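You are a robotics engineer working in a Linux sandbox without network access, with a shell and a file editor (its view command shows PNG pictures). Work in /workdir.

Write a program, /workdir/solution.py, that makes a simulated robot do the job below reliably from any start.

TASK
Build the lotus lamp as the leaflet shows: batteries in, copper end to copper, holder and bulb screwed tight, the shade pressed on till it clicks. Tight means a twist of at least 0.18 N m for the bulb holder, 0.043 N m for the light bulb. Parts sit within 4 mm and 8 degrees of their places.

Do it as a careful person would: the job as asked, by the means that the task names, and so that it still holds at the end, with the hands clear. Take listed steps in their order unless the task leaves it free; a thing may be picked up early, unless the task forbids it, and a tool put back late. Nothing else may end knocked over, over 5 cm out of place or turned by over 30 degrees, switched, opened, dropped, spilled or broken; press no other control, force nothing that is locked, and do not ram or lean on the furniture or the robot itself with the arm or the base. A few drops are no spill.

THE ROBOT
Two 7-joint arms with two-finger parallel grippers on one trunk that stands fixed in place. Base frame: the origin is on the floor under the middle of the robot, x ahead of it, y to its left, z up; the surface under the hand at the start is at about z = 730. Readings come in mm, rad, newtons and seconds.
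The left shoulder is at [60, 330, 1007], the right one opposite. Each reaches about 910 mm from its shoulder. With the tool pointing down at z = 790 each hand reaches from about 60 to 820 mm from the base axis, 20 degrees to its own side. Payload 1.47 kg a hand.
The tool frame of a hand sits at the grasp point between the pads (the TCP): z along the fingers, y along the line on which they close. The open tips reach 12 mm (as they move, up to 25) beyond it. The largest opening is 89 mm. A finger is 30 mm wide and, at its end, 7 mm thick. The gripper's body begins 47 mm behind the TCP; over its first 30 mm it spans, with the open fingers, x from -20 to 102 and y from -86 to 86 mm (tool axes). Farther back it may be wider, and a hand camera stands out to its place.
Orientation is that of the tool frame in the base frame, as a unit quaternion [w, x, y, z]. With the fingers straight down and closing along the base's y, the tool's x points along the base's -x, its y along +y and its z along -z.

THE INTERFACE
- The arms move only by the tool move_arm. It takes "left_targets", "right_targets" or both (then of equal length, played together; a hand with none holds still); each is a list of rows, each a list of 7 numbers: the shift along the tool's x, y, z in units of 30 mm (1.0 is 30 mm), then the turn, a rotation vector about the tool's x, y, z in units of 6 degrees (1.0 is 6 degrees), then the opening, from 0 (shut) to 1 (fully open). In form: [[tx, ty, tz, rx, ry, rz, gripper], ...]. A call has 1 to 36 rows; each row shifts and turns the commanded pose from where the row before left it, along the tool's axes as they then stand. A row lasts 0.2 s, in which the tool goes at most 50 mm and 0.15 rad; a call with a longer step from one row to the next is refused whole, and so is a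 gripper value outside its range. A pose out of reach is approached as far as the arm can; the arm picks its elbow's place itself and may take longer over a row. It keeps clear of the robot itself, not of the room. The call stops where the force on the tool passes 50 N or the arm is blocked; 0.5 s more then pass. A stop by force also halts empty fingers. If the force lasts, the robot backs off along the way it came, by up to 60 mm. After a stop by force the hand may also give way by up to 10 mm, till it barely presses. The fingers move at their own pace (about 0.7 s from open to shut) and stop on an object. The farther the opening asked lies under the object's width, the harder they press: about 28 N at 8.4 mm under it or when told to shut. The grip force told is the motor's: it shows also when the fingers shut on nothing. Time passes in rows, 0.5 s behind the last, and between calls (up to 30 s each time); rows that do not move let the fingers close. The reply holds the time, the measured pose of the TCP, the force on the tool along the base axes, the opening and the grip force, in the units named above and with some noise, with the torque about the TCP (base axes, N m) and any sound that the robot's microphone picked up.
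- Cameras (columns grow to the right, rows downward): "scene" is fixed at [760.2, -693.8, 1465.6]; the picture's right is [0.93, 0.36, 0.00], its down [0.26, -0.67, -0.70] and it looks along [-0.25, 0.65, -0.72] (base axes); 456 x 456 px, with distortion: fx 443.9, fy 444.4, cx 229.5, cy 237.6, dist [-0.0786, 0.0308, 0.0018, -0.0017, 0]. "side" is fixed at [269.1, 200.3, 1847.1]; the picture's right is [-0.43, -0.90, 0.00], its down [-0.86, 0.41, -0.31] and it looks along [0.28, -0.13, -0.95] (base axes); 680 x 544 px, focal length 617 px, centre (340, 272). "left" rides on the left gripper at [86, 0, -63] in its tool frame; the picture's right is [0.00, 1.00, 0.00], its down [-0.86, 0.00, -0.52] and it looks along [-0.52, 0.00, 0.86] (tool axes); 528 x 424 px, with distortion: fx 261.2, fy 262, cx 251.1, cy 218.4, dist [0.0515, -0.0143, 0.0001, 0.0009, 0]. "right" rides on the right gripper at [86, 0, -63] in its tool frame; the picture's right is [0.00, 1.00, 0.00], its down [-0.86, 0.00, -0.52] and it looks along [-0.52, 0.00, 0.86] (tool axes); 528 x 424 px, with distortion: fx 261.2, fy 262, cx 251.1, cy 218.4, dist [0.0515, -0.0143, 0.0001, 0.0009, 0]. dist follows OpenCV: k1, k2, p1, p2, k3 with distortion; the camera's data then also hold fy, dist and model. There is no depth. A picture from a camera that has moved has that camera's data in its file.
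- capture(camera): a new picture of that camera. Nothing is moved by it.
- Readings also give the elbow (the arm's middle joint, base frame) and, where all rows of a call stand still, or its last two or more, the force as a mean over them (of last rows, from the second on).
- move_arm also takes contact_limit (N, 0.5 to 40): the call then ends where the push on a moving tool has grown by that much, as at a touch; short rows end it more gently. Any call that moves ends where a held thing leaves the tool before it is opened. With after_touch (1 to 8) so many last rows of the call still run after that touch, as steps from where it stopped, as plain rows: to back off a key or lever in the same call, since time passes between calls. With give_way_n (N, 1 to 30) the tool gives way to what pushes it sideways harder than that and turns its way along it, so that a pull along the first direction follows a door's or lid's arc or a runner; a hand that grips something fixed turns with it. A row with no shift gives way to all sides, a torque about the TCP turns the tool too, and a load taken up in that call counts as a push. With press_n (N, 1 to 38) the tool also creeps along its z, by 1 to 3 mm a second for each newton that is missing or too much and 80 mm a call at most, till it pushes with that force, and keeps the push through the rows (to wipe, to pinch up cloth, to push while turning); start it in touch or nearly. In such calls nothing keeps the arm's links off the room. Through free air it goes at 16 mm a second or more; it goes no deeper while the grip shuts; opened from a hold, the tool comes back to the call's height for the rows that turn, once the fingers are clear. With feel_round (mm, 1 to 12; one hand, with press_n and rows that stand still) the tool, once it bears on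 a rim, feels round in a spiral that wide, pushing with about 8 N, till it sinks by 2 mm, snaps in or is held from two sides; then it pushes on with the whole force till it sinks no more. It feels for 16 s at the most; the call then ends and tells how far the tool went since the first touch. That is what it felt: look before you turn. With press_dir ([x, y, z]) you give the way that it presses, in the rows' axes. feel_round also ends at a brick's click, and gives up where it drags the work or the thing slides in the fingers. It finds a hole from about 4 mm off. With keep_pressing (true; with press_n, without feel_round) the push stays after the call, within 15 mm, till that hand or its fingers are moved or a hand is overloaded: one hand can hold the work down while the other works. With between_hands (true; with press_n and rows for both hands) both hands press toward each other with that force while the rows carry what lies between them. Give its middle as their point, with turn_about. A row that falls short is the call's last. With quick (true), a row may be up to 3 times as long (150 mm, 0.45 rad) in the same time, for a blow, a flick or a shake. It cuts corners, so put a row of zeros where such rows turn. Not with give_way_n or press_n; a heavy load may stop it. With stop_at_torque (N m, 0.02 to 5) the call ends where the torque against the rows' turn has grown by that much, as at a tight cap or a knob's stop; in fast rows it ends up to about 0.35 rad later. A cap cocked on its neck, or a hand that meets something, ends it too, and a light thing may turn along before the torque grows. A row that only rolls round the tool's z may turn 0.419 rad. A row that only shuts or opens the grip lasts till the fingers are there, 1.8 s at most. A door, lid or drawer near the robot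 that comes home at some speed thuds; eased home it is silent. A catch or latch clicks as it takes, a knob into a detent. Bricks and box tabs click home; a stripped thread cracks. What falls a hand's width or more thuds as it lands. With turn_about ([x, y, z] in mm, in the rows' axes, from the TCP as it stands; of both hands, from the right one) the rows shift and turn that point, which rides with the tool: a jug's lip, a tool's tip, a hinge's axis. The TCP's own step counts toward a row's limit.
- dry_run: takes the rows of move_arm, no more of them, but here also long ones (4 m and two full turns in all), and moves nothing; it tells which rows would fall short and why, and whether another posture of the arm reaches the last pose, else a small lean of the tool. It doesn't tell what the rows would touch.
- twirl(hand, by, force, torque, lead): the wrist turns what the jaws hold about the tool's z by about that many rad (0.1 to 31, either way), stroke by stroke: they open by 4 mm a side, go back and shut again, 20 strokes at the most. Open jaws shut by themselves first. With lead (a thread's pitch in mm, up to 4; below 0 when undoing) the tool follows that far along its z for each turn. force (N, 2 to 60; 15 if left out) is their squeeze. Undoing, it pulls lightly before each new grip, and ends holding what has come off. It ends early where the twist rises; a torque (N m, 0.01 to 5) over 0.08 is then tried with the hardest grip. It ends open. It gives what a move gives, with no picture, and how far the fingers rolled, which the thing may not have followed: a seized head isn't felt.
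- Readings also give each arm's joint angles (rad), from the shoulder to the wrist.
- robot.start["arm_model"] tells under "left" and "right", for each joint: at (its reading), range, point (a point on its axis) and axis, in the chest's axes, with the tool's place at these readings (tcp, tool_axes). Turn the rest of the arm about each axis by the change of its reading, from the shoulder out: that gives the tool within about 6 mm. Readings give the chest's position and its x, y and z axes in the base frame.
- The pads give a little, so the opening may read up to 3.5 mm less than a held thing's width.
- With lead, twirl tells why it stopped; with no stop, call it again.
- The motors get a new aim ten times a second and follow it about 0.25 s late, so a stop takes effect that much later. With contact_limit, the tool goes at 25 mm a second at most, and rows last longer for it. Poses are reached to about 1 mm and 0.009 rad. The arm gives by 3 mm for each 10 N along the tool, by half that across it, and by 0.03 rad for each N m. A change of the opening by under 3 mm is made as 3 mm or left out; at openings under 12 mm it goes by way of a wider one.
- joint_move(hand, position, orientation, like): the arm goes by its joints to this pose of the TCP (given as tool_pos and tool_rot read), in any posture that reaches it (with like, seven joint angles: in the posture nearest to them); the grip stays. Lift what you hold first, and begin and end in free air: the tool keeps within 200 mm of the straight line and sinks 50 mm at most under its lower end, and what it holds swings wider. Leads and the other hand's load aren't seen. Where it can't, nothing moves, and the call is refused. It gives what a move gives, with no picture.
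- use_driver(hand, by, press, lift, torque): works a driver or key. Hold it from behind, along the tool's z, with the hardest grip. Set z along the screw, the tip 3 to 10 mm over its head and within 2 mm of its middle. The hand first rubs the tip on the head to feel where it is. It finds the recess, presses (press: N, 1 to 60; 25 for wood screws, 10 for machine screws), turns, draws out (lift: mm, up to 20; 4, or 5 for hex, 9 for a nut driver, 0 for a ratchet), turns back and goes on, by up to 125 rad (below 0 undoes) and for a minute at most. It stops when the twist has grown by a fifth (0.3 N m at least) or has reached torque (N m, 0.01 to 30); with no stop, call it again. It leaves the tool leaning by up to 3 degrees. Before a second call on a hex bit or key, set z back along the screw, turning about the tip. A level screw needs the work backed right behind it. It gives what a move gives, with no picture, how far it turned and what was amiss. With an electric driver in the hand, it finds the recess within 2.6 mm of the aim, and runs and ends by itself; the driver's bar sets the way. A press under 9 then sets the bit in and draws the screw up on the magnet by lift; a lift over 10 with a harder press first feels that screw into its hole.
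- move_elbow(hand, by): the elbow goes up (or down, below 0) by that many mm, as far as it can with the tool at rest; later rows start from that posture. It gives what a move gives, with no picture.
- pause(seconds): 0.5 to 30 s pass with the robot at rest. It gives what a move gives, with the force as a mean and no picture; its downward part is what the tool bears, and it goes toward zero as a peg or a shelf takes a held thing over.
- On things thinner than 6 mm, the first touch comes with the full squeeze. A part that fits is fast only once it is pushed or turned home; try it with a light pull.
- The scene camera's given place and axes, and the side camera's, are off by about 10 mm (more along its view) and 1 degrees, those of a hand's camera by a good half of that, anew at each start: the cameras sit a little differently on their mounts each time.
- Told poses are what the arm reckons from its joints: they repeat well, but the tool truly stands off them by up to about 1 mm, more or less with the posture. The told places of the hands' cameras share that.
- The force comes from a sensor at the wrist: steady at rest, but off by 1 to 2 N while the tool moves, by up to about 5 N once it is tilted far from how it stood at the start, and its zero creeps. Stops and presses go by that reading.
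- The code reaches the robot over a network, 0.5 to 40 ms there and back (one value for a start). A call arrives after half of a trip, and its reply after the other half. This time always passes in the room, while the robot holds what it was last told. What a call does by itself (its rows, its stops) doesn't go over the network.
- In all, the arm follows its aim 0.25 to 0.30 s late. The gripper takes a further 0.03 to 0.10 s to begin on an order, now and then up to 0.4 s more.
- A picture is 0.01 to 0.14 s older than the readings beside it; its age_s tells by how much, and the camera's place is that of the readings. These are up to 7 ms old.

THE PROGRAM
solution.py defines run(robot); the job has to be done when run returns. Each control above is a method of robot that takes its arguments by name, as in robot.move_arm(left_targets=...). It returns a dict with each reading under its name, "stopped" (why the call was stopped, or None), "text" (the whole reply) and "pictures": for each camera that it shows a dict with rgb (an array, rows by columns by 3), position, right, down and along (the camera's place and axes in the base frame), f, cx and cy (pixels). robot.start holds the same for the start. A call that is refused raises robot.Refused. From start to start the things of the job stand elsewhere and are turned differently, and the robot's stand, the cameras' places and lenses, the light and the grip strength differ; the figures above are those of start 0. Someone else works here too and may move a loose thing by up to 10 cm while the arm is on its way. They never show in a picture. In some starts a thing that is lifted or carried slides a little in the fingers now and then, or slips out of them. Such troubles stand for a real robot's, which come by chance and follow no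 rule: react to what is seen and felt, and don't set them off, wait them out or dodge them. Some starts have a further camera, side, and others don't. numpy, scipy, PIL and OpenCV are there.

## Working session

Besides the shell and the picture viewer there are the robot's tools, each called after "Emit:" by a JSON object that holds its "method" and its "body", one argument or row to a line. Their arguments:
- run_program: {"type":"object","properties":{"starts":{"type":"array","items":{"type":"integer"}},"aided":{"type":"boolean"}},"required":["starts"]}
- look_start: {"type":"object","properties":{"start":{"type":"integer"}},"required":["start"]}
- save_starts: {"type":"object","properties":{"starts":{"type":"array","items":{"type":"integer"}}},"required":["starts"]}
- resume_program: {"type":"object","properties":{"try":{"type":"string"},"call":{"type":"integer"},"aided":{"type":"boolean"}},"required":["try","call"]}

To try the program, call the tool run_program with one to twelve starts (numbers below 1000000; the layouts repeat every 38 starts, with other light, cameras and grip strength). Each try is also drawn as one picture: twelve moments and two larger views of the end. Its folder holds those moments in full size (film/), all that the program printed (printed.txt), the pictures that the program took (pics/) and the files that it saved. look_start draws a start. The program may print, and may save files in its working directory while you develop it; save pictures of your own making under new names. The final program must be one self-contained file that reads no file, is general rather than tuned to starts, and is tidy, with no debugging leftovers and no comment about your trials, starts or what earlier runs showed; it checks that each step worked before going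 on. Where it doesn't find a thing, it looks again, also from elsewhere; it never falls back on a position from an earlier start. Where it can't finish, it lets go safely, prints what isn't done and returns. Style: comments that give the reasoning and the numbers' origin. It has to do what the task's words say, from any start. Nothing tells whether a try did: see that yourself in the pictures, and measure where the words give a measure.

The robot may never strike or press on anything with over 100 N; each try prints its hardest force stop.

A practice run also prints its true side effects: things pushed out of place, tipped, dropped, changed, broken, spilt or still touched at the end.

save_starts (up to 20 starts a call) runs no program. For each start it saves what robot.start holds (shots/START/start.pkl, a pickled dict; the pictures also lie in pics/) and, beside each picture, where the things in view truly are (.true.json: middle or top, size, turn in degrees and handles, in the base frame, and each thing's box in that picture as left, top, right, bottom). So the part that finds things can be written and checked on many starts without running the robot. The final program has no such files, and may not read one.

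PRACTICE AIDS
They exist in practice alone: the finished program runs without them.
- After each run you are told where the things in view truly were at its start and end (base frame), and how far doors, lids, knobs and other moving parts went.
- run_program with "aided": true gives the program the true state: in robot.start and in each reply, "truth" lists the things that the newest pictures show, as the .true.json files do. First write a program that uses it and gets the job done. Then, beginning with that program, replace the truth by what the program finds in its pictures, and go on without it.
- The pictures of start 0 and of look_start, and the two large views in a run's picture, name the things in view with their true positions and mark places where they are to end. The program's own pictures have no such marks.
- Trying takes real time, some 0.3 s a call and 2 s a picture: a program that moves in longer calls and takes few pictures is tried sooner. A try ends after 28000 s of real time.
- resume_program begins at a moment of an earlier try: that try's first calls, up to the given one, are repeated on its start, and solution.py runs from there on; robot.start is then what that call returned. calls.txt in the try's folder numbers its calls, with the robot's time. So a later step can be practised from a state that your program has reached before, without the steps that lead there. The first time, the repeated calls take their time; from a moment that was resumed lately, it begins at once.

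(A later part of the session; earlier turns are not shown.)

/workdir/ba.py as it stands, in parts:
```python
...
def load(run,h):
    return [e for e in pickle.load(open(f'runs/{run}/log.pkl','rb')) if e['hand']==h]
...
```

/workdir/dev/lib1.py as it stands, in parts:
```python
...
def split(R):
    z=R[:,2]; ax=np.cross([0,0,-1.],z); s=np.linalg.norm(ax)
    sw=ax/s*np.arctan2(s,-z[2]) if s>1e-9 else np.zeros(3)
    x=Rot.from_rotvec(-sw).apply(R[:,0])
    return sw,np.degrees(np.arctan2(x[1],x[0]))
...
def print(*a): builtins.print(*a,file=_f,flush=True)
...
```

Emit:
{"method": "run_program", "body": {
  "starts": [219,220,221,222,223,224,225,226,227,217,196,201]
}}

```text
start 219: the program ran to its end; ended at 1175 s after 684 calls; force stops 0; side effects: none; picture: runs/040_start219/film.png
truly, at the start (base frame, mm): lamp foot middle [632.0, 49.0, 844.0], turned 27.0 degrees; battery middle [500.0, -117.0, 743.0], turned -92.0 degrees; battery middle [498.0, -182.0, 743.0], turned -92.0 degrees; foot cover middle [728.0, -375.0, 756.0], turned -64.0 degrees; stem sleeve middle [454.0, -333.0, 744.0], turned 42.0 degrees; leaf pair middle [733.0, -175.0, 743.0], turned -92.0 degrees; stem sleeve middle [428.0, -243.0, 738.0], turned -86.0 degrees; leaf pair middle [643.0, -131.0, 743.0], turned 94.0 degrees; stem sleeve middle [429.0, -151.0, 738.0], turned -86.0 degrees; calyx middle [545.0, 306.0, 743.0], turned -87.0 degrees; large petal tier middle [660.0, 472.0, 752.0], turned 114.0 degrees; spacer middle [480.0, 346.0, 740.0], turned 41.0 degrees; medium petal tier middle [740.0, 248.0, 757.0], turned -135.0 degrees; spacer middle [590.0, 244.0, 740.0], turned -101.0 degrees; small petal tier middle [458.0, 479.0, 758.0], turned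 -8.0 degrees; stamen crown middle [595.0, 197.0, 741.0], turned 90.0 degrees
truly, at the end (base frame, mm): lamp foot middle [484.0, 47.0, 844.0], turned -30.0 degrees; battery middle [506.0, 35.0, 751.0], turned -30.0 degrees; battery middle [462.0, 60.0, 751.0], turned 150.0 degrees; foot cover middle [484.0, 48.0, 764.0], turned 176.0 degrees; leaf pair middle [484.0, 48.0, 835.0], turned -60.0 degrees; stem sleeve middle [484.0, 48.0, 820.0], turned 114.0 degrees; leaf pair middle [484.0, 48.0, 807.0], turned 30.0 degrees; stem sleeve middle [484.0, 48.0, 792.0], turned 5.0 degrees; calyx middle [481.0, 46.0, 863.0], turned -138.0 degrees; large petal tier middle [483.0, 48.0, 885.0], turned 29.0 degrees; spacer middle [484.0, 48.0, 915.0], turned -41.0 degrees; medium petal tier middle [484.0, 48.0, 915.0], turned 121.0 degrees; spacer middle [483.0, 48.0, 890.0], turned -104.0 degrees; small petal tier middle [484.0, 48.0, 942.0], turned -93.0 degrees; stamen crown middle [484.0, 48.0, 941.0], turned 18.0 degrees; bulb holder middle [484.0, 47.0, 962.0], turned -108.0 degrees
The lamp is built.

start 220: the program ran to its end; ended at 1513 s after 936 calls; force stops 2, the hardest at 65 N; side effects: none; picture: runs/040_start220/film.png
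truly, at the start (base frame, mm): lamp foot middle [512.0, 49.0, 844.0], turned 132.0 degrees; battery middle [340.0, -119.0, 743.0], turned -90.0 degrees; battery middle [340.0, -184.0, 743.0], turned -90.0 degrees; foot cover middle [589.0, -414.0, 754.0], turned 127.0 degrees; stem sleeve middle [319.0, -337.0, 744.0], turned 62.0 degrees; leaf pair middle [619.0, -181.0, 741.0], turned 111.0 degrees; stem sleeve middle [280.0, -148.0, 738.0], turned 108.0 degrees; leaf pair middle [500.0, -170.0, 743.0], turned -90.0 degrees; stem sleeve middle [372.0, -313.0, 744.0], turned 164.0 degrees; calyx middle [321.0, 323.0, 743.0], turned 84.0 degrees; large petal tier middle [540.0, 488.0, 752.0], turned -71.0 degrees; spacer middle [406.0, 372.0, 740.0], turned -25.0 degrees; medium petal tier middle [594.0, 252.0, 757.0], turned 22.0 degrees; spacer middle [310.0, 194.0, 740.0], turned -3.0 degrees; small petal tier middle [366.0, 479.0, 758.0], turned -95.0 degrees; stamen crown middle [363.0, 169.0, 741.0], turned 22.0 degrees
truly, at the end (base frame, mm): lamp foot middle [475.0, 46.0, 844.0], turned 144.0 degrees; battery middle [455.0, 61.0, 751.0], turned 144.0 degrees; battery middle [495.0, 31.0, 751.0], turned -36.0 degrees; foot cover middle [474.0, 46.0, 764.0], turned -150.0 degrees; stem sleeve middle [475.0, 46.0, 848.0], turned -161.0 degrees; leaf pair middle [474.0, 46.0, 835.0], turned -67.0 degrees; stem sleeve middle [474.0, 46.0, 792.0], turned -159.0 degrees; leaf pair middle [475.0, 46.0, 807.0], turned -157.0 degrees; stem sleeve middle [474.0, 46.0, 820.0], turned -70.0 degrees; calyx middle [474.0, 49.0, 863.0], turned 108.0 degrees; large petal tier middle [474.0, 46.0, 885.0], turned -156.0 degrees; spacer middle [474.0, 46.0, 915.0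], turned -112.0 degrees; medium petal tier middle [474.0, 46.0, 915.0], turned -67.0 degrees; spacer middle [474.0, 46.0, 890.0], turned -80.0 degrees; small petal tier middle [474.0, 46.0, 942.0], turned 141.0 degrees; stamen crown middle [474.0, 46.0, 941.0], turned -78.0 degrees
At the second battery: the left hand cannot get there.
At the second battery: the left hand did not arrive (out of reach).
At tightening the light bulb: the right hand did not get to its rest (stopped (right hand): the force on the tool passed its limit at 65 N (the readings are from after the stop); the commanded pose is now the measured one).
At tightening the light bulb: the right hand did not get to its rest (stopped (right hand): the force on the tool passed its limit at 58 N (the readings are from after the stop); the commanded pose is now the measured one).
The lamp is built.

start 221: the program ran to its end; ended at 1434 s after 795 calls; force stops 0; side effects: none; picture: runs/040_start221/film.png
truly, at the start (base frame, mm): lamp foot middle [549.0, -14.0, 844.0], turned 101.0 degrees; battery middle [441.0, -162.0, 743.0], turned -97.0 degrees; battery middle [434.0, -227.0, 743.0], turned -97.0 degrees; foot cover middle [542.0, -395.0, 756.0], turned 169.0 degrees; stem sleeve middle [435.0, -281.0, 744.0], turned -171.0 degrees; leaf pair middle [666.0, -188.0, 743.0], turned -91.0 degrees; stem sleeve middle [528.0, -306.0, 744.0], turned -45.0 degrees; leaf pair middle [594.0, -232.0, 743.0], turned -97.0 degrees; stem sleeve middle [328.0, -373.0, 738.0], turned -61.0 degrees; calyx middle [442.0, 241.0, 743.0], turned -95.0 degrees; large petal tier middle [655.0, 383.0, 752.0], turned -173.0 degrees; spacer middle [531.0, 335.0, 740.0], turned -92.0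 degrees; medium petal tier middle [604.0, 144.0, 757.0], turned 77.0 degrees; spacer middle [354.0, 293.0, 740.0], turned 92.0 degrees; small petal tier middle [371.0, 440.0, 758.0], turned 101.0 degrees; stamen crown middle [363.0, 111.0, 739.0], turned -7.0 degrees
truly, at the end (base frame, mm): lamp foot middle [441.0, 41.0, 844.0], turned 144.0 degrees; battery middle [421.0, 57.0, 751.0], turned 143.0 degrees; battery middle [460.0, 26.0, 751.0], turned -36.0 degrees; foot cover middle [441.0, 41.0, 764.0], turned -37.0 degrees; stem sleeve middle [441.0, 41.0, 792.0], turned -114.0 degrees; leaf pair middle [441.0, 41.0, 835.0], turned 113.0 degrees; stem sleeve middle [441.0, 41.0, 820.0], turned 87.0 degrees; leaf pair middle [441.0, 41.0, 807.0], turned 26.0 degrees; stem sleeve middle [441.0, 41.0, 848.0], turned 22.0 degrees; calyx middle [437.0, 41.0, 863.0], turned 176.0 degrees; large petal tier middle [441.0, 41.0, 885.0], turned 83.0 degrees; spacer middle [441.0, 41.0, 915.0], turned 174.0 degrees; medium petal tier middle [441.0, 41.0, 915.0], turned -6.0 degrees; spacer middle [441.0, 41.0, 890.0], turned 14.0 degrees; small petal tier middle [440.0, 41.0, 942.0], turned -36.0 degrees; stamen crown middle [440.0, 41.0, 941.0], turned -4.0 degrees
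At the first battery: the lamp has been moved.
At the light bulb at 236 mm: the right hand did not arrive (out of reach).
The lamp is built.

start 222: the program ran to its end; ended at 1356 s after 760 calls; force stops 0; side effects: none; picture: runs/040_start222/film.png
truly, at the start (base frame, mm): lamp foot middle [473.0, 148.0, 844.0], turned 5.0 degrees; battery middle [348.0, -15.0, 743.0], turned -92.0 degrees; battery middle [346.0, -80.0, 743.0], turned -92.0 degrees; foot cover middle [622.0, -272.0, 755.0], turned -106.0 degrees; stem sleeve middle [634.0, -58.0, 738.0], turned -97.0 degrees; leaf pair middle [621.0, -129.0, 742.0], turned 164.0 degrees; stem sleeve middle [577.0, -13.0, 744.0], turned 45.0 degrees; leaf pair middle [506.0, -72.0, 743.0], turned -92.0 degrees; stem sleeve middle [409.0, -140.0, 744.0], turned 165.0 degrees; calyx middle [391.0, 404.0, 743.0], turned -86.0 degrees; large petal tier middle [538.0, 538.0, 752.0], turned -81.0 degrees; spacer middle [307.0, 475.0, 740.0], turned -83.0 degrees; medium petal tier middle [576.0, 322.0, 757.0], turned 100.0 degrees; spacer middle [297.0, 312.0, 740.0], turned -99.0 degrees; small petal tier middle [312.0, 556.0, 758.0], turned -81.0 degrees; stamen crown middle [297.0, 411.0, 741.0], turned -139.0 degrees
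truly, at the end (base frame, mm): lamp foot middle [429.0, 89.0, 844.0], turned -33.0 degrees; battery middle [449.0, 74.0, 751.0], turned -33.0 degrees; battery middle [408.0, 103.0, 751.0], turned 147.0 degrees; foot cover middle [429.0, 89.0, 764.0], turned -51.0 degrees; stem sleeve middle [429.0, 88.0, 848.0], turned -38.0 degrees; leaf pair middle [429.0, 89.0, 835.0], turned -63.0 degrees; stem sleeve middle [429.0, 89.0, 792.0], turned -129.0 degrees; leaf pair middle [429.0, 89.0, 807.0], turned 27.0 degrees; stem sleeve middle [429.0, 89.0, 820.0], turned -90.0 degrees; calyx middle [426.0, 91.0, 863.0], turned 145.0 degrees; large petal tier middle [429.0, 89.0, 885.0], turned 143.0 degrees; spacer middle [429.0, 88.0, 915.0], turned 134.0 degrees; medium petal tier middle [429.0, 89.0, 915.0], turned -3.0 degrees; spacer middle [429.0, 89.0, 890.0], turned 160.0 degrees; small petal tier middle [429.0, 88.0, 942.0], turned 150.0 degrees; stamen crown middle [429.0, 88.0, 941.0], turned 105.0 degrees
At the leaf pair at 70 mm: the leaf pair has moved.
The lamp is built.

start 223: the program ran to its end; ended at 1500 s after 915 calls; force stops 0; side effects: none; picture: runs/040_start223/film.png
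truly, at the start (base frame, mm): lamp foot middle [556.0, 61.0, 844.0], turned 138.0 degrees; battery middle [490.0, -119.0, 743.0], turned -90.0 degrees; battery middle [490.0, -184.0, 743.0], turned -90.0 degrees; foot cover middle [628.0, -413.0, 756.0], turned 167.0 degrees; stem sleeve middle [496.0, -309.0, 744.0], turned 6.0 degrees; leaf pair middle [770.0, -174.0, 741.0], turned -53.0 degrees; stem sleeve middle [427.0, -307.0, 738.0], turned 127.0 degrees; leaf pair middle [638.0, -297.0, 743.0], turned -2.0 degrees; stem sleeve middle [574.0, -188.0, 744.0], turned -79.0 degrees; calyx middle [545.0, 302.0, 743.0], turned -90.0 degrees; large petal tier middle [670.0, 494.0, 752.0], turned 53.0 degrees; spacer middle [617.0, 295.0, 740.0], turned -30.0 degrees; medium petal tier middle [775.0, 186.0, 753.0], turned 151.0 degrees; spacer middle [604.0, 177.0, 740.0], turned 162.0 degrees; small petal tier middle [501.0, 402.0, 758.0], turned 82.0 degrees; stamen crown middle [462.0, 261.0, 741.0], turned 2.0 degrees
truly, at the end (base frame, mm): lamp foot middle [486.0, 105.0, 844.0], turned 148.0 degrees; battery middle [466.0, 119.0, 751.0], turned 148.0 degrees; battery middle [507.0, 91.0, 751.0], turned -32.0 degrees; foot cover middle [487.0, 105.0, 764.0], turned 26.0 degrees; stem sleeve middle [486.0, 106.0, 820.0], turned -157.0 degrees; leaf pair middle [486.0, 106.0, 807.0], turned 27.0 degrees; stem sleeve middle [487.0, 106.0, 848.0], turned 145.0 degrees; leaf pair middle [486.0, 106.0, 835.0], turned 115.0 degrees; stem sleeve middle [487.0, 106.0, 792.0], turned -21.0 degrees; calyx middle [483.0, 105.0, 863.0], turned -178.0 degrees; large petal tier middle [487.0, 105.0, 885.0], turned -34.0 degrees; spacer middle [487.0, 105.0, 915.0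], turned -119.0 degrees; medium petal tier middle [487.0, 105.0, 915.0], turned 56.0 degrees; spacer middle [487.0, 105.0, 890.0], turned 96.0 degrees; small petal tier middle [487.0, 106.0, 942.0], turned -34.0 degrees; stamen crown middle [487.0, 105.0, 941.0], turned -72.0 degrees
At the foot cover at 14 mm: the right hand did not arrive (stopped in row 1 (right hand): the held thing left the tool; the commanded pose is now the measured one).
At the stem sleeve at 110 mm: the right hand did not arrive (out of reach).
At the bulb holder at 216 mm: the right hand did not arrive (out of reach).
The lamp is built.

start 224: the program ran to its end; ended at 1328 s after 772 calls; force stops 0; side effects: none; picture: runs/040_start224/film.png
truly, at the start (base frame, mm): lamp foot middle [686.0, 90.0, 844.0], turned -147.0 degrees; battery middle [489.0, -63.0, 743.0], turned -87.0 degrees; battery middle [492.0, -128.0, 743.0], turned -87.0 degrees; foot cover middle [765.0, -305.0, 755.0], turned -68.0 degrees; stem sleeve middle [489.0, -170.0, 744.0], turned 80.0 degrees; leaf pair middle [756.0, -108.0, 743.0], turned -113.0 degrees; stem sleeve middle [569.0, -162.0, 744.0], turned -99.0 degrees; leaf pair middle [651.0, -106.0, 743.0], turned -87.0 degrees; stem sleeve middle [637.0, -225.0, 744.0], turned -60.0 degrees; calyx middle [577.0, 346.0, 743.0], turned -91.0 degrees; large petal tier middle [755.0, 481.0, 752.0], turned 163.0 degrees; spacer middle [497.0, 361.0, 740.0], turned -91.0 degrees; medium petal tier middle [749.0, 279.0, 757.0], turned 123.0 degrees; spacer middle [435.0, 261.0, 734.0], turned -102.0 degrees; small petal tier middle [589.0, 485.0, 758.0], turned 81.0 degrees; stamen crown middle [561.0, 217.0, 741.0], turned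 -27.0 degrees
truly, at the end (base frame, mm): lamp foot middle [485.0, 41.0, 844.0], turned 139.0 degrees; battery middle [504.0, 24.0, 751.0], turned -41.0 degrees; battery middle [466.0, 57.0, 751.0], turned 139.0 degrees; foot cover middle [485.0, 41.0, 764.0], turned -48.0 degrees; stem sleeve middle [485.0, 41.0, 820.0], turned -158.0 degrees; leaf pair middle [485.0, 41.0, 835.0], turned -70.0 degrees; stem sleeve middle [485.0, 41.0, 792.0], turned 80.0 degrees; leaf pair middle [485.0, 41.0, 807.0], turned -158.0 degrees; stem sleeve middle [485.0, 41.0, 848.0], turned 63.0 degrees; calyx middle [482.0, 39.0, 863.0], turned -147.0 degrees; large petal tier middle [485.0, 40.0, 885.0], turned 81.0 degrees; spacer middle [485.0, 41.0, 915.0], turned 172.0 degrees; medium petal tier middle [485.0, 41.0, 915.0], turned 49.0 degrees; spacer middle [485.0, 41.0, 890.0], turned 173.0 degrees; small petal tier middle [485.0, 40.0, 942.0], turned -38.0 degrees; stamen crown middle [485.0, 41.0, 941.0], turned -87.0 degrees
At the bulb holder at 216 mm: the right hand did not arrive (out of reach).
The lamp is built.

start 225: the program ran to its end; ended at 1221 s after 730 calls; force stops 0; side effects: none; picture: runs/040_start225/film.png
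truly, at the start (base frame, mm): lamp foot middle [729.0, 20.0, 844.0], turned -13.0 degrees; battery middle [559.0, -128.0, 743.0], turned -90.0 degrees; battery middle [559.0, -193.0, 743.0], turned -90.0 degrees; foot cover middle [809.0, -407.0, 754.0], turned 66.0 degrees; stem sleeve middle [639.0, -248.0, 744.0], turned -43.0 degrees; leaf pair middle [794.0, -177.0, 743.0], turned -90.0 degrees; stem sleeve middle [624.0, -331.0, 744.0], turned 42.0 degrees; leaf pair middle [719.0, -178.0, 743.0], turned -90.0 degrees; stem sleeve middle [555.0, -81.0, 741.0], turned -74.0 degrees; calyx middle [601.0, 294.0, 743.0], turned -91.0 degrees; large petal tier middle [741.0, 453.0, 752.0], turned -63.0 degrees; spacer middle [522.0, 310.0, 740.0], turned -91.0 degrees; medium petal tier middle [770.0, 222.0, 757.0], turned -16.0 degrees; spacer middle [503.0, 358.0, 740.0], turned -59.0 degrees; small petal tier middle [529.0, 472.0, 758.0], turned 135.0 degrees; stamen crown middle [514.0, 184.0, 741.0], turned -1.0 degrees
truly, at the end (base frame, mm): lamp foot middle [531.0, 44.0, 844.0], turned -23.0 degrees; battery middle [509.0, 54.0, 751.0], turned 157.0 degrees; battery middle [554.0, 34.0, 751.0], turned -23.0 degrees; foot cover middle [532.0, 44.0, 764.0], turned -138.0 degrees; stem sleeve middle [531.0, 44.0, 820.0], turned 15.0 degrees; leaf pair middle [531.0, 44.0, 835.0], turned -53.0 degrees; stem sleeve middle [531.0, 44.0, 848.0], turned 154.0 degrees; leaf pair middle [532.0, 44.0, 807.0], turned -142.0 degrees; stem sleeve middle [531.0, 44.0, 792.0], turned 117.0 degrees; calyx middle [528.0, 43.0, 863.0], turned -169.0 degrees; large petal tier middle [531.0, 44.0, 885.0], turned -141.0 degrees; spacer middle [531.0, 44.0, 890.0],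 turned -165.0 degrees; medium petal tier middle [531.0, 43.0, 915.0], turned -110.0 degrees; spacer middle [532.0, 44.0, 915.0], turned -146.0 degrees; small petal tier middle [531.0, 44.0, 942.0], turned 32.0 degrees; stamen crown middle [531.0, 43.0, 941.0], turned -58.0 degrees
At the calyx at 126 mm: the fingers did not close on the calyx.
The lamp is built.

start 226: the program ran to its end; ended at 1175 s after 675 calls; force stops 0; side effects: none; picture: runs/040_start226/film.png
truly, at the start (base frame, mm): lamp foot middle [519.0, 144.0, 844.0], turned 169.0 degrees; battery middle [437.0, -30.0, 743.0], turned -96.0 degrees; battery middle [430.0, -94.0, 743.0], turned -96.0 degrees; foot cover middle [655.0, -307.0, 755.0], turned -138.0 degrees; stem sleeve middle [507.0, -4.0, 744.0], turned 82.0 degrees; leaf pair middle [666.0, -37.0, 743.0], turned 83.0 degrees; stem sleeve middle [377.0, -224.0, 744.0], turned 97.0 degrees; leaf pair middle [591.0, -97.0, 743.0], turned -96.0 degrees; stem sleeve middle [393.0, -139.0, 744.0], turned -164.0 degrees; calyx middle [469.0, 394.0, 743.0], turned -34.0 degrees; large petal tier middle [648.0, 566.0, 752.0], turned -179.0 degrees; spacer middle [488.0, 501.0, 740.0], turned -103.0 degrees; medium petal tier middle [610.0, 337.0, 757.0], turned 14.0 degrees; spacer middle [326.0, 511.0, 734.0], turned -10.0 degrees; small petal tier middle [414.0, 582.0, 758.0], turned -130.0 degrees; stamen crown middle [402.0, 298.0, 741.0], turned -70.0 degrees
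truly, at the end (base frame, mm): lamp foot middle [431.0, 92.0, 844.0], turned 156.0 degrees; battery middle [407.0, 103.0, 751.0], turned 156.0 degrees; battery middle [453.0, 82.0, 751.0], turned -24.0 degrees; foot cover middle [430.0, 92.0, 764.0], turned -80.0 degrees; stem sleeve middle [431.0, 92.0, 792.0], turned 135.0 degrees; leaf pair middle [431.0, 92.0, 835.0], turned 123.0 degrees; stem sleeve middle [431.0, 92.0, 848.0], turned 150.0 degrees; leaf pair middle [431.0, 92.0, 807.0], turned -144.0 degrees; stem sleeve middle [431.0, 92.0, 820.0], turned -61.0 degrees; calyx middle [431.0, 89.0, 863.0], turned -96.0 degrees; large petal tier middle [431.0, 92.0, 885.0], turned 93.0 degrees; spacer middle [431.0, 93.0, 890.0], turned 153.0 degrees; medium petal tier middle [431.0, 92.0, 915.0], turned -57.0 degrees; spacer middle [431.0, 93.0, 915.0], turned -130.0 degrees; small petal tier middle [431.0, 93.0, 942.0], turned 94.0 degrees; stamen crown middle [431.0, 93.0, 941.0], turned -154.0 degrees
The lamp is built.

start 227: the program ran to its end; ended at 1163 s after 687 calls; force stops 0; side effects: none; picture: runs/040_start227/film.png
truly, at the start (base frame, mm): lamp foot middle [626.0, 19.0, 844.0], turned -82.0 degrees; battery middle [490.0, -169.0, 743.0], turned -90.0 degrees; battery middle [490.0, -234.0, 743.0], turned -90.0 degrees; foot cover middle [719.0, -353.0, 756.0], turned -7.0 degrees; stem sleeve middle [458.0, -370.0, 744.0], turned -35.0 degrees; leaf pair middle [768.0, -156.0, 741.0], turned 101.0 degrees; stem sleeve middle [429.0, -143.0, 738.0], turned -41.0 degrees; leaf pair middle [647.0, -189.0, 743.0], turned 95.0 degrees; stem sleeve middle [426.0, -185.0, 738.0], turned -140.0 degrees; calyx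 middle [599.0, 256.0, 743.0], turned 2.0 degrees; large petal tier middle [673.0, 428.0, 752.0], turned 84.0 degrees; spacer middle [467.0, 287.0, 740.0], turned -40.0 degrees; medium petal tier middle [758.0, 222.0, 757.0], turned 103.0 degrees; spacer middle [491.0, 116.0, 739.0], turned 119.0 degrees; small petal tier middle [496.0, 434.0, 758.0], turned 4.0 degrees; stamen crown middle [616.0, 164.0, 741.0], turned -75.0 degrees
truly, at the end (base frame, mm): lamp foot middle [497.0, -20.0, 844.0], turned -141.0 degrees; battery middle [516.0, -4.0, 751.0], turned 39.0 degrees; battery middle [478.0, -35.0, 751.0], turned -141.0 degrees; foot cover middle [498.0, -20.0, 764.0], turned 40.0 degrees; stem sleeve middle [497.0, -19.0, 848.0], turned 72.0 degrees; leaf pair middle [497.0, -19.0, 835.0], turned -171.0 degrees; stem sleeve middle [498.0, -19.0, 792.0], turned 149.0 degrees; leaf pair middle [498.0, -19.0, 807.0], turned -81.0 degrees; stem sleeve middle [497.0, -19.0, 820.0], turned -19.0 degrees; calyx middle [498.0, -23.0, 863.0], turned -67.0 degrees; large petal tier middle [497.0, -19.0, 885.0], turned -20.0 degrees; spacer middle [497.0, -20.0, 915.0], turned -126.0 degrees; medium petal tier middle [498.0, -19.0, 915.0], turned 9.0 degrees; spacer middle [497.0, -19.0, 890.0], turned 92.0 degrees; small petal tier middle [497.0, -19.0, 942.0], turned -81.0 degrees; stamen crown middle [497.0, -20.0, 941.0], turned -149.0 degrees
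The lamp is built.

start 217: the program ran to its end; ended at 1163 s after 682 calls; force stops 0; side effects: none; picture: runs/040_start217/film.png
truly, at the start (base frame, mm): lamp foot middle [629.0, 103.0, 844.0], turned -122.0 degrees; battery middle [566.0, -80.0, 743.0], turned -94.0 degrees; battery middle [561.0, -144.0, 743.0], turned -94.0 degrees; foot cover middle [819.0, -261.0, 756.0], turned -13.0 degrees; stem sleeve middle [667.0, -158.0, 744.0], turned -130.0 degrees; leaf pair middle [820.0, -98.0, 743.0], turned -119.0 degrees; stem sleeve middle [610.0, -27.0, 738.0], turned 178.0 degrees; leaf pair middle [721.0, -143.0, 743.0], turned -94.0 degrees; stem sleeve middle [476.0, -55.0, 738.0], turned 104.0 degrees; calyx middle [590.0, 359.0, 743.0], turned -87.0 degrees; large petal tier middle [814.0, 470.0, 747.0], turned -176.0 degrees; spacer middle [510.0, 339.0, 740.0], turned -171.0 degrees; medium petal tier middle [788.0, 314.0, 757.0], turned -77.0 degrees; spacer middle [695.0, 246.0, 740.0], turned 2.0 degrees; small petal tier middle [554.0, 532.0, 758.0], turned -101.0 degrees; stamen crown middle [678.0, 327.0, 741.0], turned 5.0 degrees
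truly, at the end (base frame, mm): lamp foot middle [534.0, 27.0, 844.0], turned -37.0 degrees; battery middle [515.0, 42.0, 751.0], turned 143.0 degrees; battery middle [553.0, 12.0, 751.0], turned -37.0 degrees; foot cover middle [534.0, 28.0, 764.0], turned 129.0 degrees; stem sleeve middle [534.0, 28.0, 848.0], turned -65.0 degrees; leaf pair middle [534.0, 27.0, 835.0], turned -67.0 degrees; stem sleeve middle [534.0, 28.0, 792.0], turned -141.0 degrees; leaf pair middle [534.0, 28.0, 807.0], turned -158.0 degrees; stem sleeve middle [534.0, 27.0, 820.0], turned -71.0 degrees; calyx middle [530.0, 27.0, 863.0], turned 177.0 degrees; large petal tier middle [534.0, 27.0, 885.0], turned 142.0 degrees; spacer middle [535.0, 28.0, 915.0], turned 103.0 degrees; medium petal tier middle [534.0, 28.0, 915.0], turned 172.0 degrees; spacer middle [534.0, 28.0, 890.0], turned -77.0 degrees; small petal tier middle [534.0, 28.0, 942.0], turned 141.0 degrees; stamen crown middle [534.0, 27.0, 941.0], turned -100.0 degrees
The lamp is built.

start 196: the program ran to its end; ended at 1255 s after 722 calls; force stops 0; side effects: none; picture: runs/040_start196/film.png
truly, at the start (base frame, mm): lamp foot middle [635.0, 94.0, 844.0], turned -89.0 degrees; battery middle [490.0, -69.0, 743.0], turned -90.0 degrees; battery middle [490.0, -134.0, 743.0], turned -90.0 degrees; foot cover middle [771.0, -292.0, 755.0], turned 126.0 degrees; stem sleeve middle [488.0, -10.0, 738.0], turned 14.0 degrees; leaf pair middle [770.0, -29.0, 740.0], turned 114.0 degrees; stem sleeve middle [426.0, -303.0, 738.0], turned 106.0 degrees; leaf pair middle [651.0, -62.0, 743.0], turned 81.0 degrees; stem sleeve middle [635.0, -262.0, 744.0], turned 27.0 degrees; calyx middle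 [553.0, 394.0, 743.0], turned -86.0 degrees; large petal tier middle [702.0, 494.0, 752.0], turned 119.0 degrees; spacer middle [488.0, 414.0, 740.0], turned 101.0 degrees; medium petal tier middle [761.0, 303.0, 757.0], turned -75.0 degrees; spacer middle [548.0, 222.0, 734.0], turned 115.0 degrees; small petal tier middle [532.0, 493.0, 758.0], turned 169.0 degrees; stamen crown middle [461.0, 258.0, 741.0], turned -159.0 degrees
truly, at the end (base frame, mm): lamp foot middle [485.0, 113.0, 844.0], turned -30.0 degrees; battery middle [464.0, 126.0, 751.0], turned 150.0 degrees; battery middle [506.0, 100.0, 751.0], turned -30.0 degrees; foot cover middle [485.0, 113.0, 764.0], turned 147.0 degrees; stem sleeve middle [485.0, 114.0, 792.0], turned -6.0 degrees; leaf pair middle [485.0, 114.0, 835.0], turned 117.0 degrees; leaf pair middle [485.0, 114.0, 807.0], turned 30.0 degrees; stem sleeve middle [485.0, 114.0, 820.0], turned -134.0 degrees; calyx middle [481.0, 114.0, 863.0], turned -177.0 degrees; large petal tier middle [485.0, 114.0, 885.0], turned 30.0 degrees; spacer middle [485.0, 113.0, 915.0], turned -19.0 degrees; medium petal tier middle [485.0, 114.0, 915.0], turned 178.0 degrees; spacer middle [485.0, 114.0, 890.0], turned 66.0 degrees; small petal tier middle [485.0, 113.0, 942.0], turned 26.0 degrees; stamen crown middle [485.0, 113.0, 941.0], turned 144.0 degrees; bulb holder middle [485.0, 113.0, 962.0], turned 179.0 degrees
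The lamp is built.

start 201: the program ran to its end; ended at 1627 s after 951 calls; force stops 0; side effects: none; picture: runs/040_start201/film.png
truly, at the start (base frame, mm): lamp foot middle [573.0, -28.0, 844.0], turned 87.0 degrees; battery middle [490.0, -169.0, 743.0], turned -90.0 degrees; battery middle [490.0, -234.0, 743.0], turned -90.0 degrees; foot cover middle [690.0, -395.0, 756.0], turned -90.0 degrees; stem sleeve middle [602.0, -375.0, 744.0], turned 130.0 degrees; leaf pair middle [725.0, -220.0, 743.0], turned -90.0 degrees; stem sleeve middle [679.0, -221.0, 744.0], turned -135.0 degrees; leaf pair middle [592.0, -302.0, 743.0], turned 178.0 degrees; stem sleeve middle [772.0, -379.0, 738.0], turned -146.0 degrees; calyx middle [620.0, 437.0, 743.0], turned 29.0 degrees; large petal tier middle [772.0, 376.0, 752.0], turned -178.0 degrees; spacer middle [641.0, 306.0, 740.0], turned 130.0 degrees; medium petal tier middle [737.0, 149.0, 757.0], turned 22.0 degrees; spacer middle [432.0, 166.0, 734.0], turned -109.0 degrees; small petal tier middle [500.0, 422.0, 758.0], turned -109.0 degrees; stamen crown middle [579.0, 164.0, 741.0], turned -25.0 degrees
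truly, at the end (base frame, mm): lamp foot middle [553.0, 62.0, 844.0], turned 151.0 degrees; battery middle [531.0, 74.0, 751.0], turned 151.0 degrees; battery middle [574.0, 50.0, 751.0], turned -29.0 degrees; foot cover middle [552.0, 61.0, 764.0], turned -28.0 degrees; stem sleeve middle [553.0, 62.0, 820.0], turned 141.0 degrees; leaf pair middle [553.0, 61.0, 807.0], turned -149.0 degrees; stem sleeve middle [552.0, 61.0, 792.0], turned 79.0 degrees; leaf pair middle [552.0, 62.0, 835.0], turned -62.0 degrees; stem sleeve middle [552.0, 62.0, 848.0], turned -40.0 degrees; calyx middle [556.0, 60.0, 863.0], turned -33.0 degrees; large petal tier middle [553.0, 62.0, 885.0], turned 90.0 degrees; spacer middle [553.0, 62.0, 915.0], turned 50.0 degrees; medium petal tier middle [553.0, 62.0, 915.0], turned -57.0 degrees; spacer middle [553.0, 62.0, 890.0], turned 176.0 degrees; small petal tier middle [553.0, 62.0, 942.0], turned 149.0 degrees; stamen crown middle [553.0, 62.0, 941.0], turned -47.0 degrees
At the stem sleeve at 82 mm: the right hand did not arrive (stopped in row 9 (right hand): the held thing left the tool; the commanded pose is now the measured one).
At the stem sleeve at 82 mm: the stem sleeve has moved.
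At the shade at 236 mm: the right hand did not arrive (stopped in row 30 (right hand): the held thing left the tool; the commanded pose is now the measured one).
At the shade at 236 mm: the shade is not where it was seen.
The lamp is built.
```

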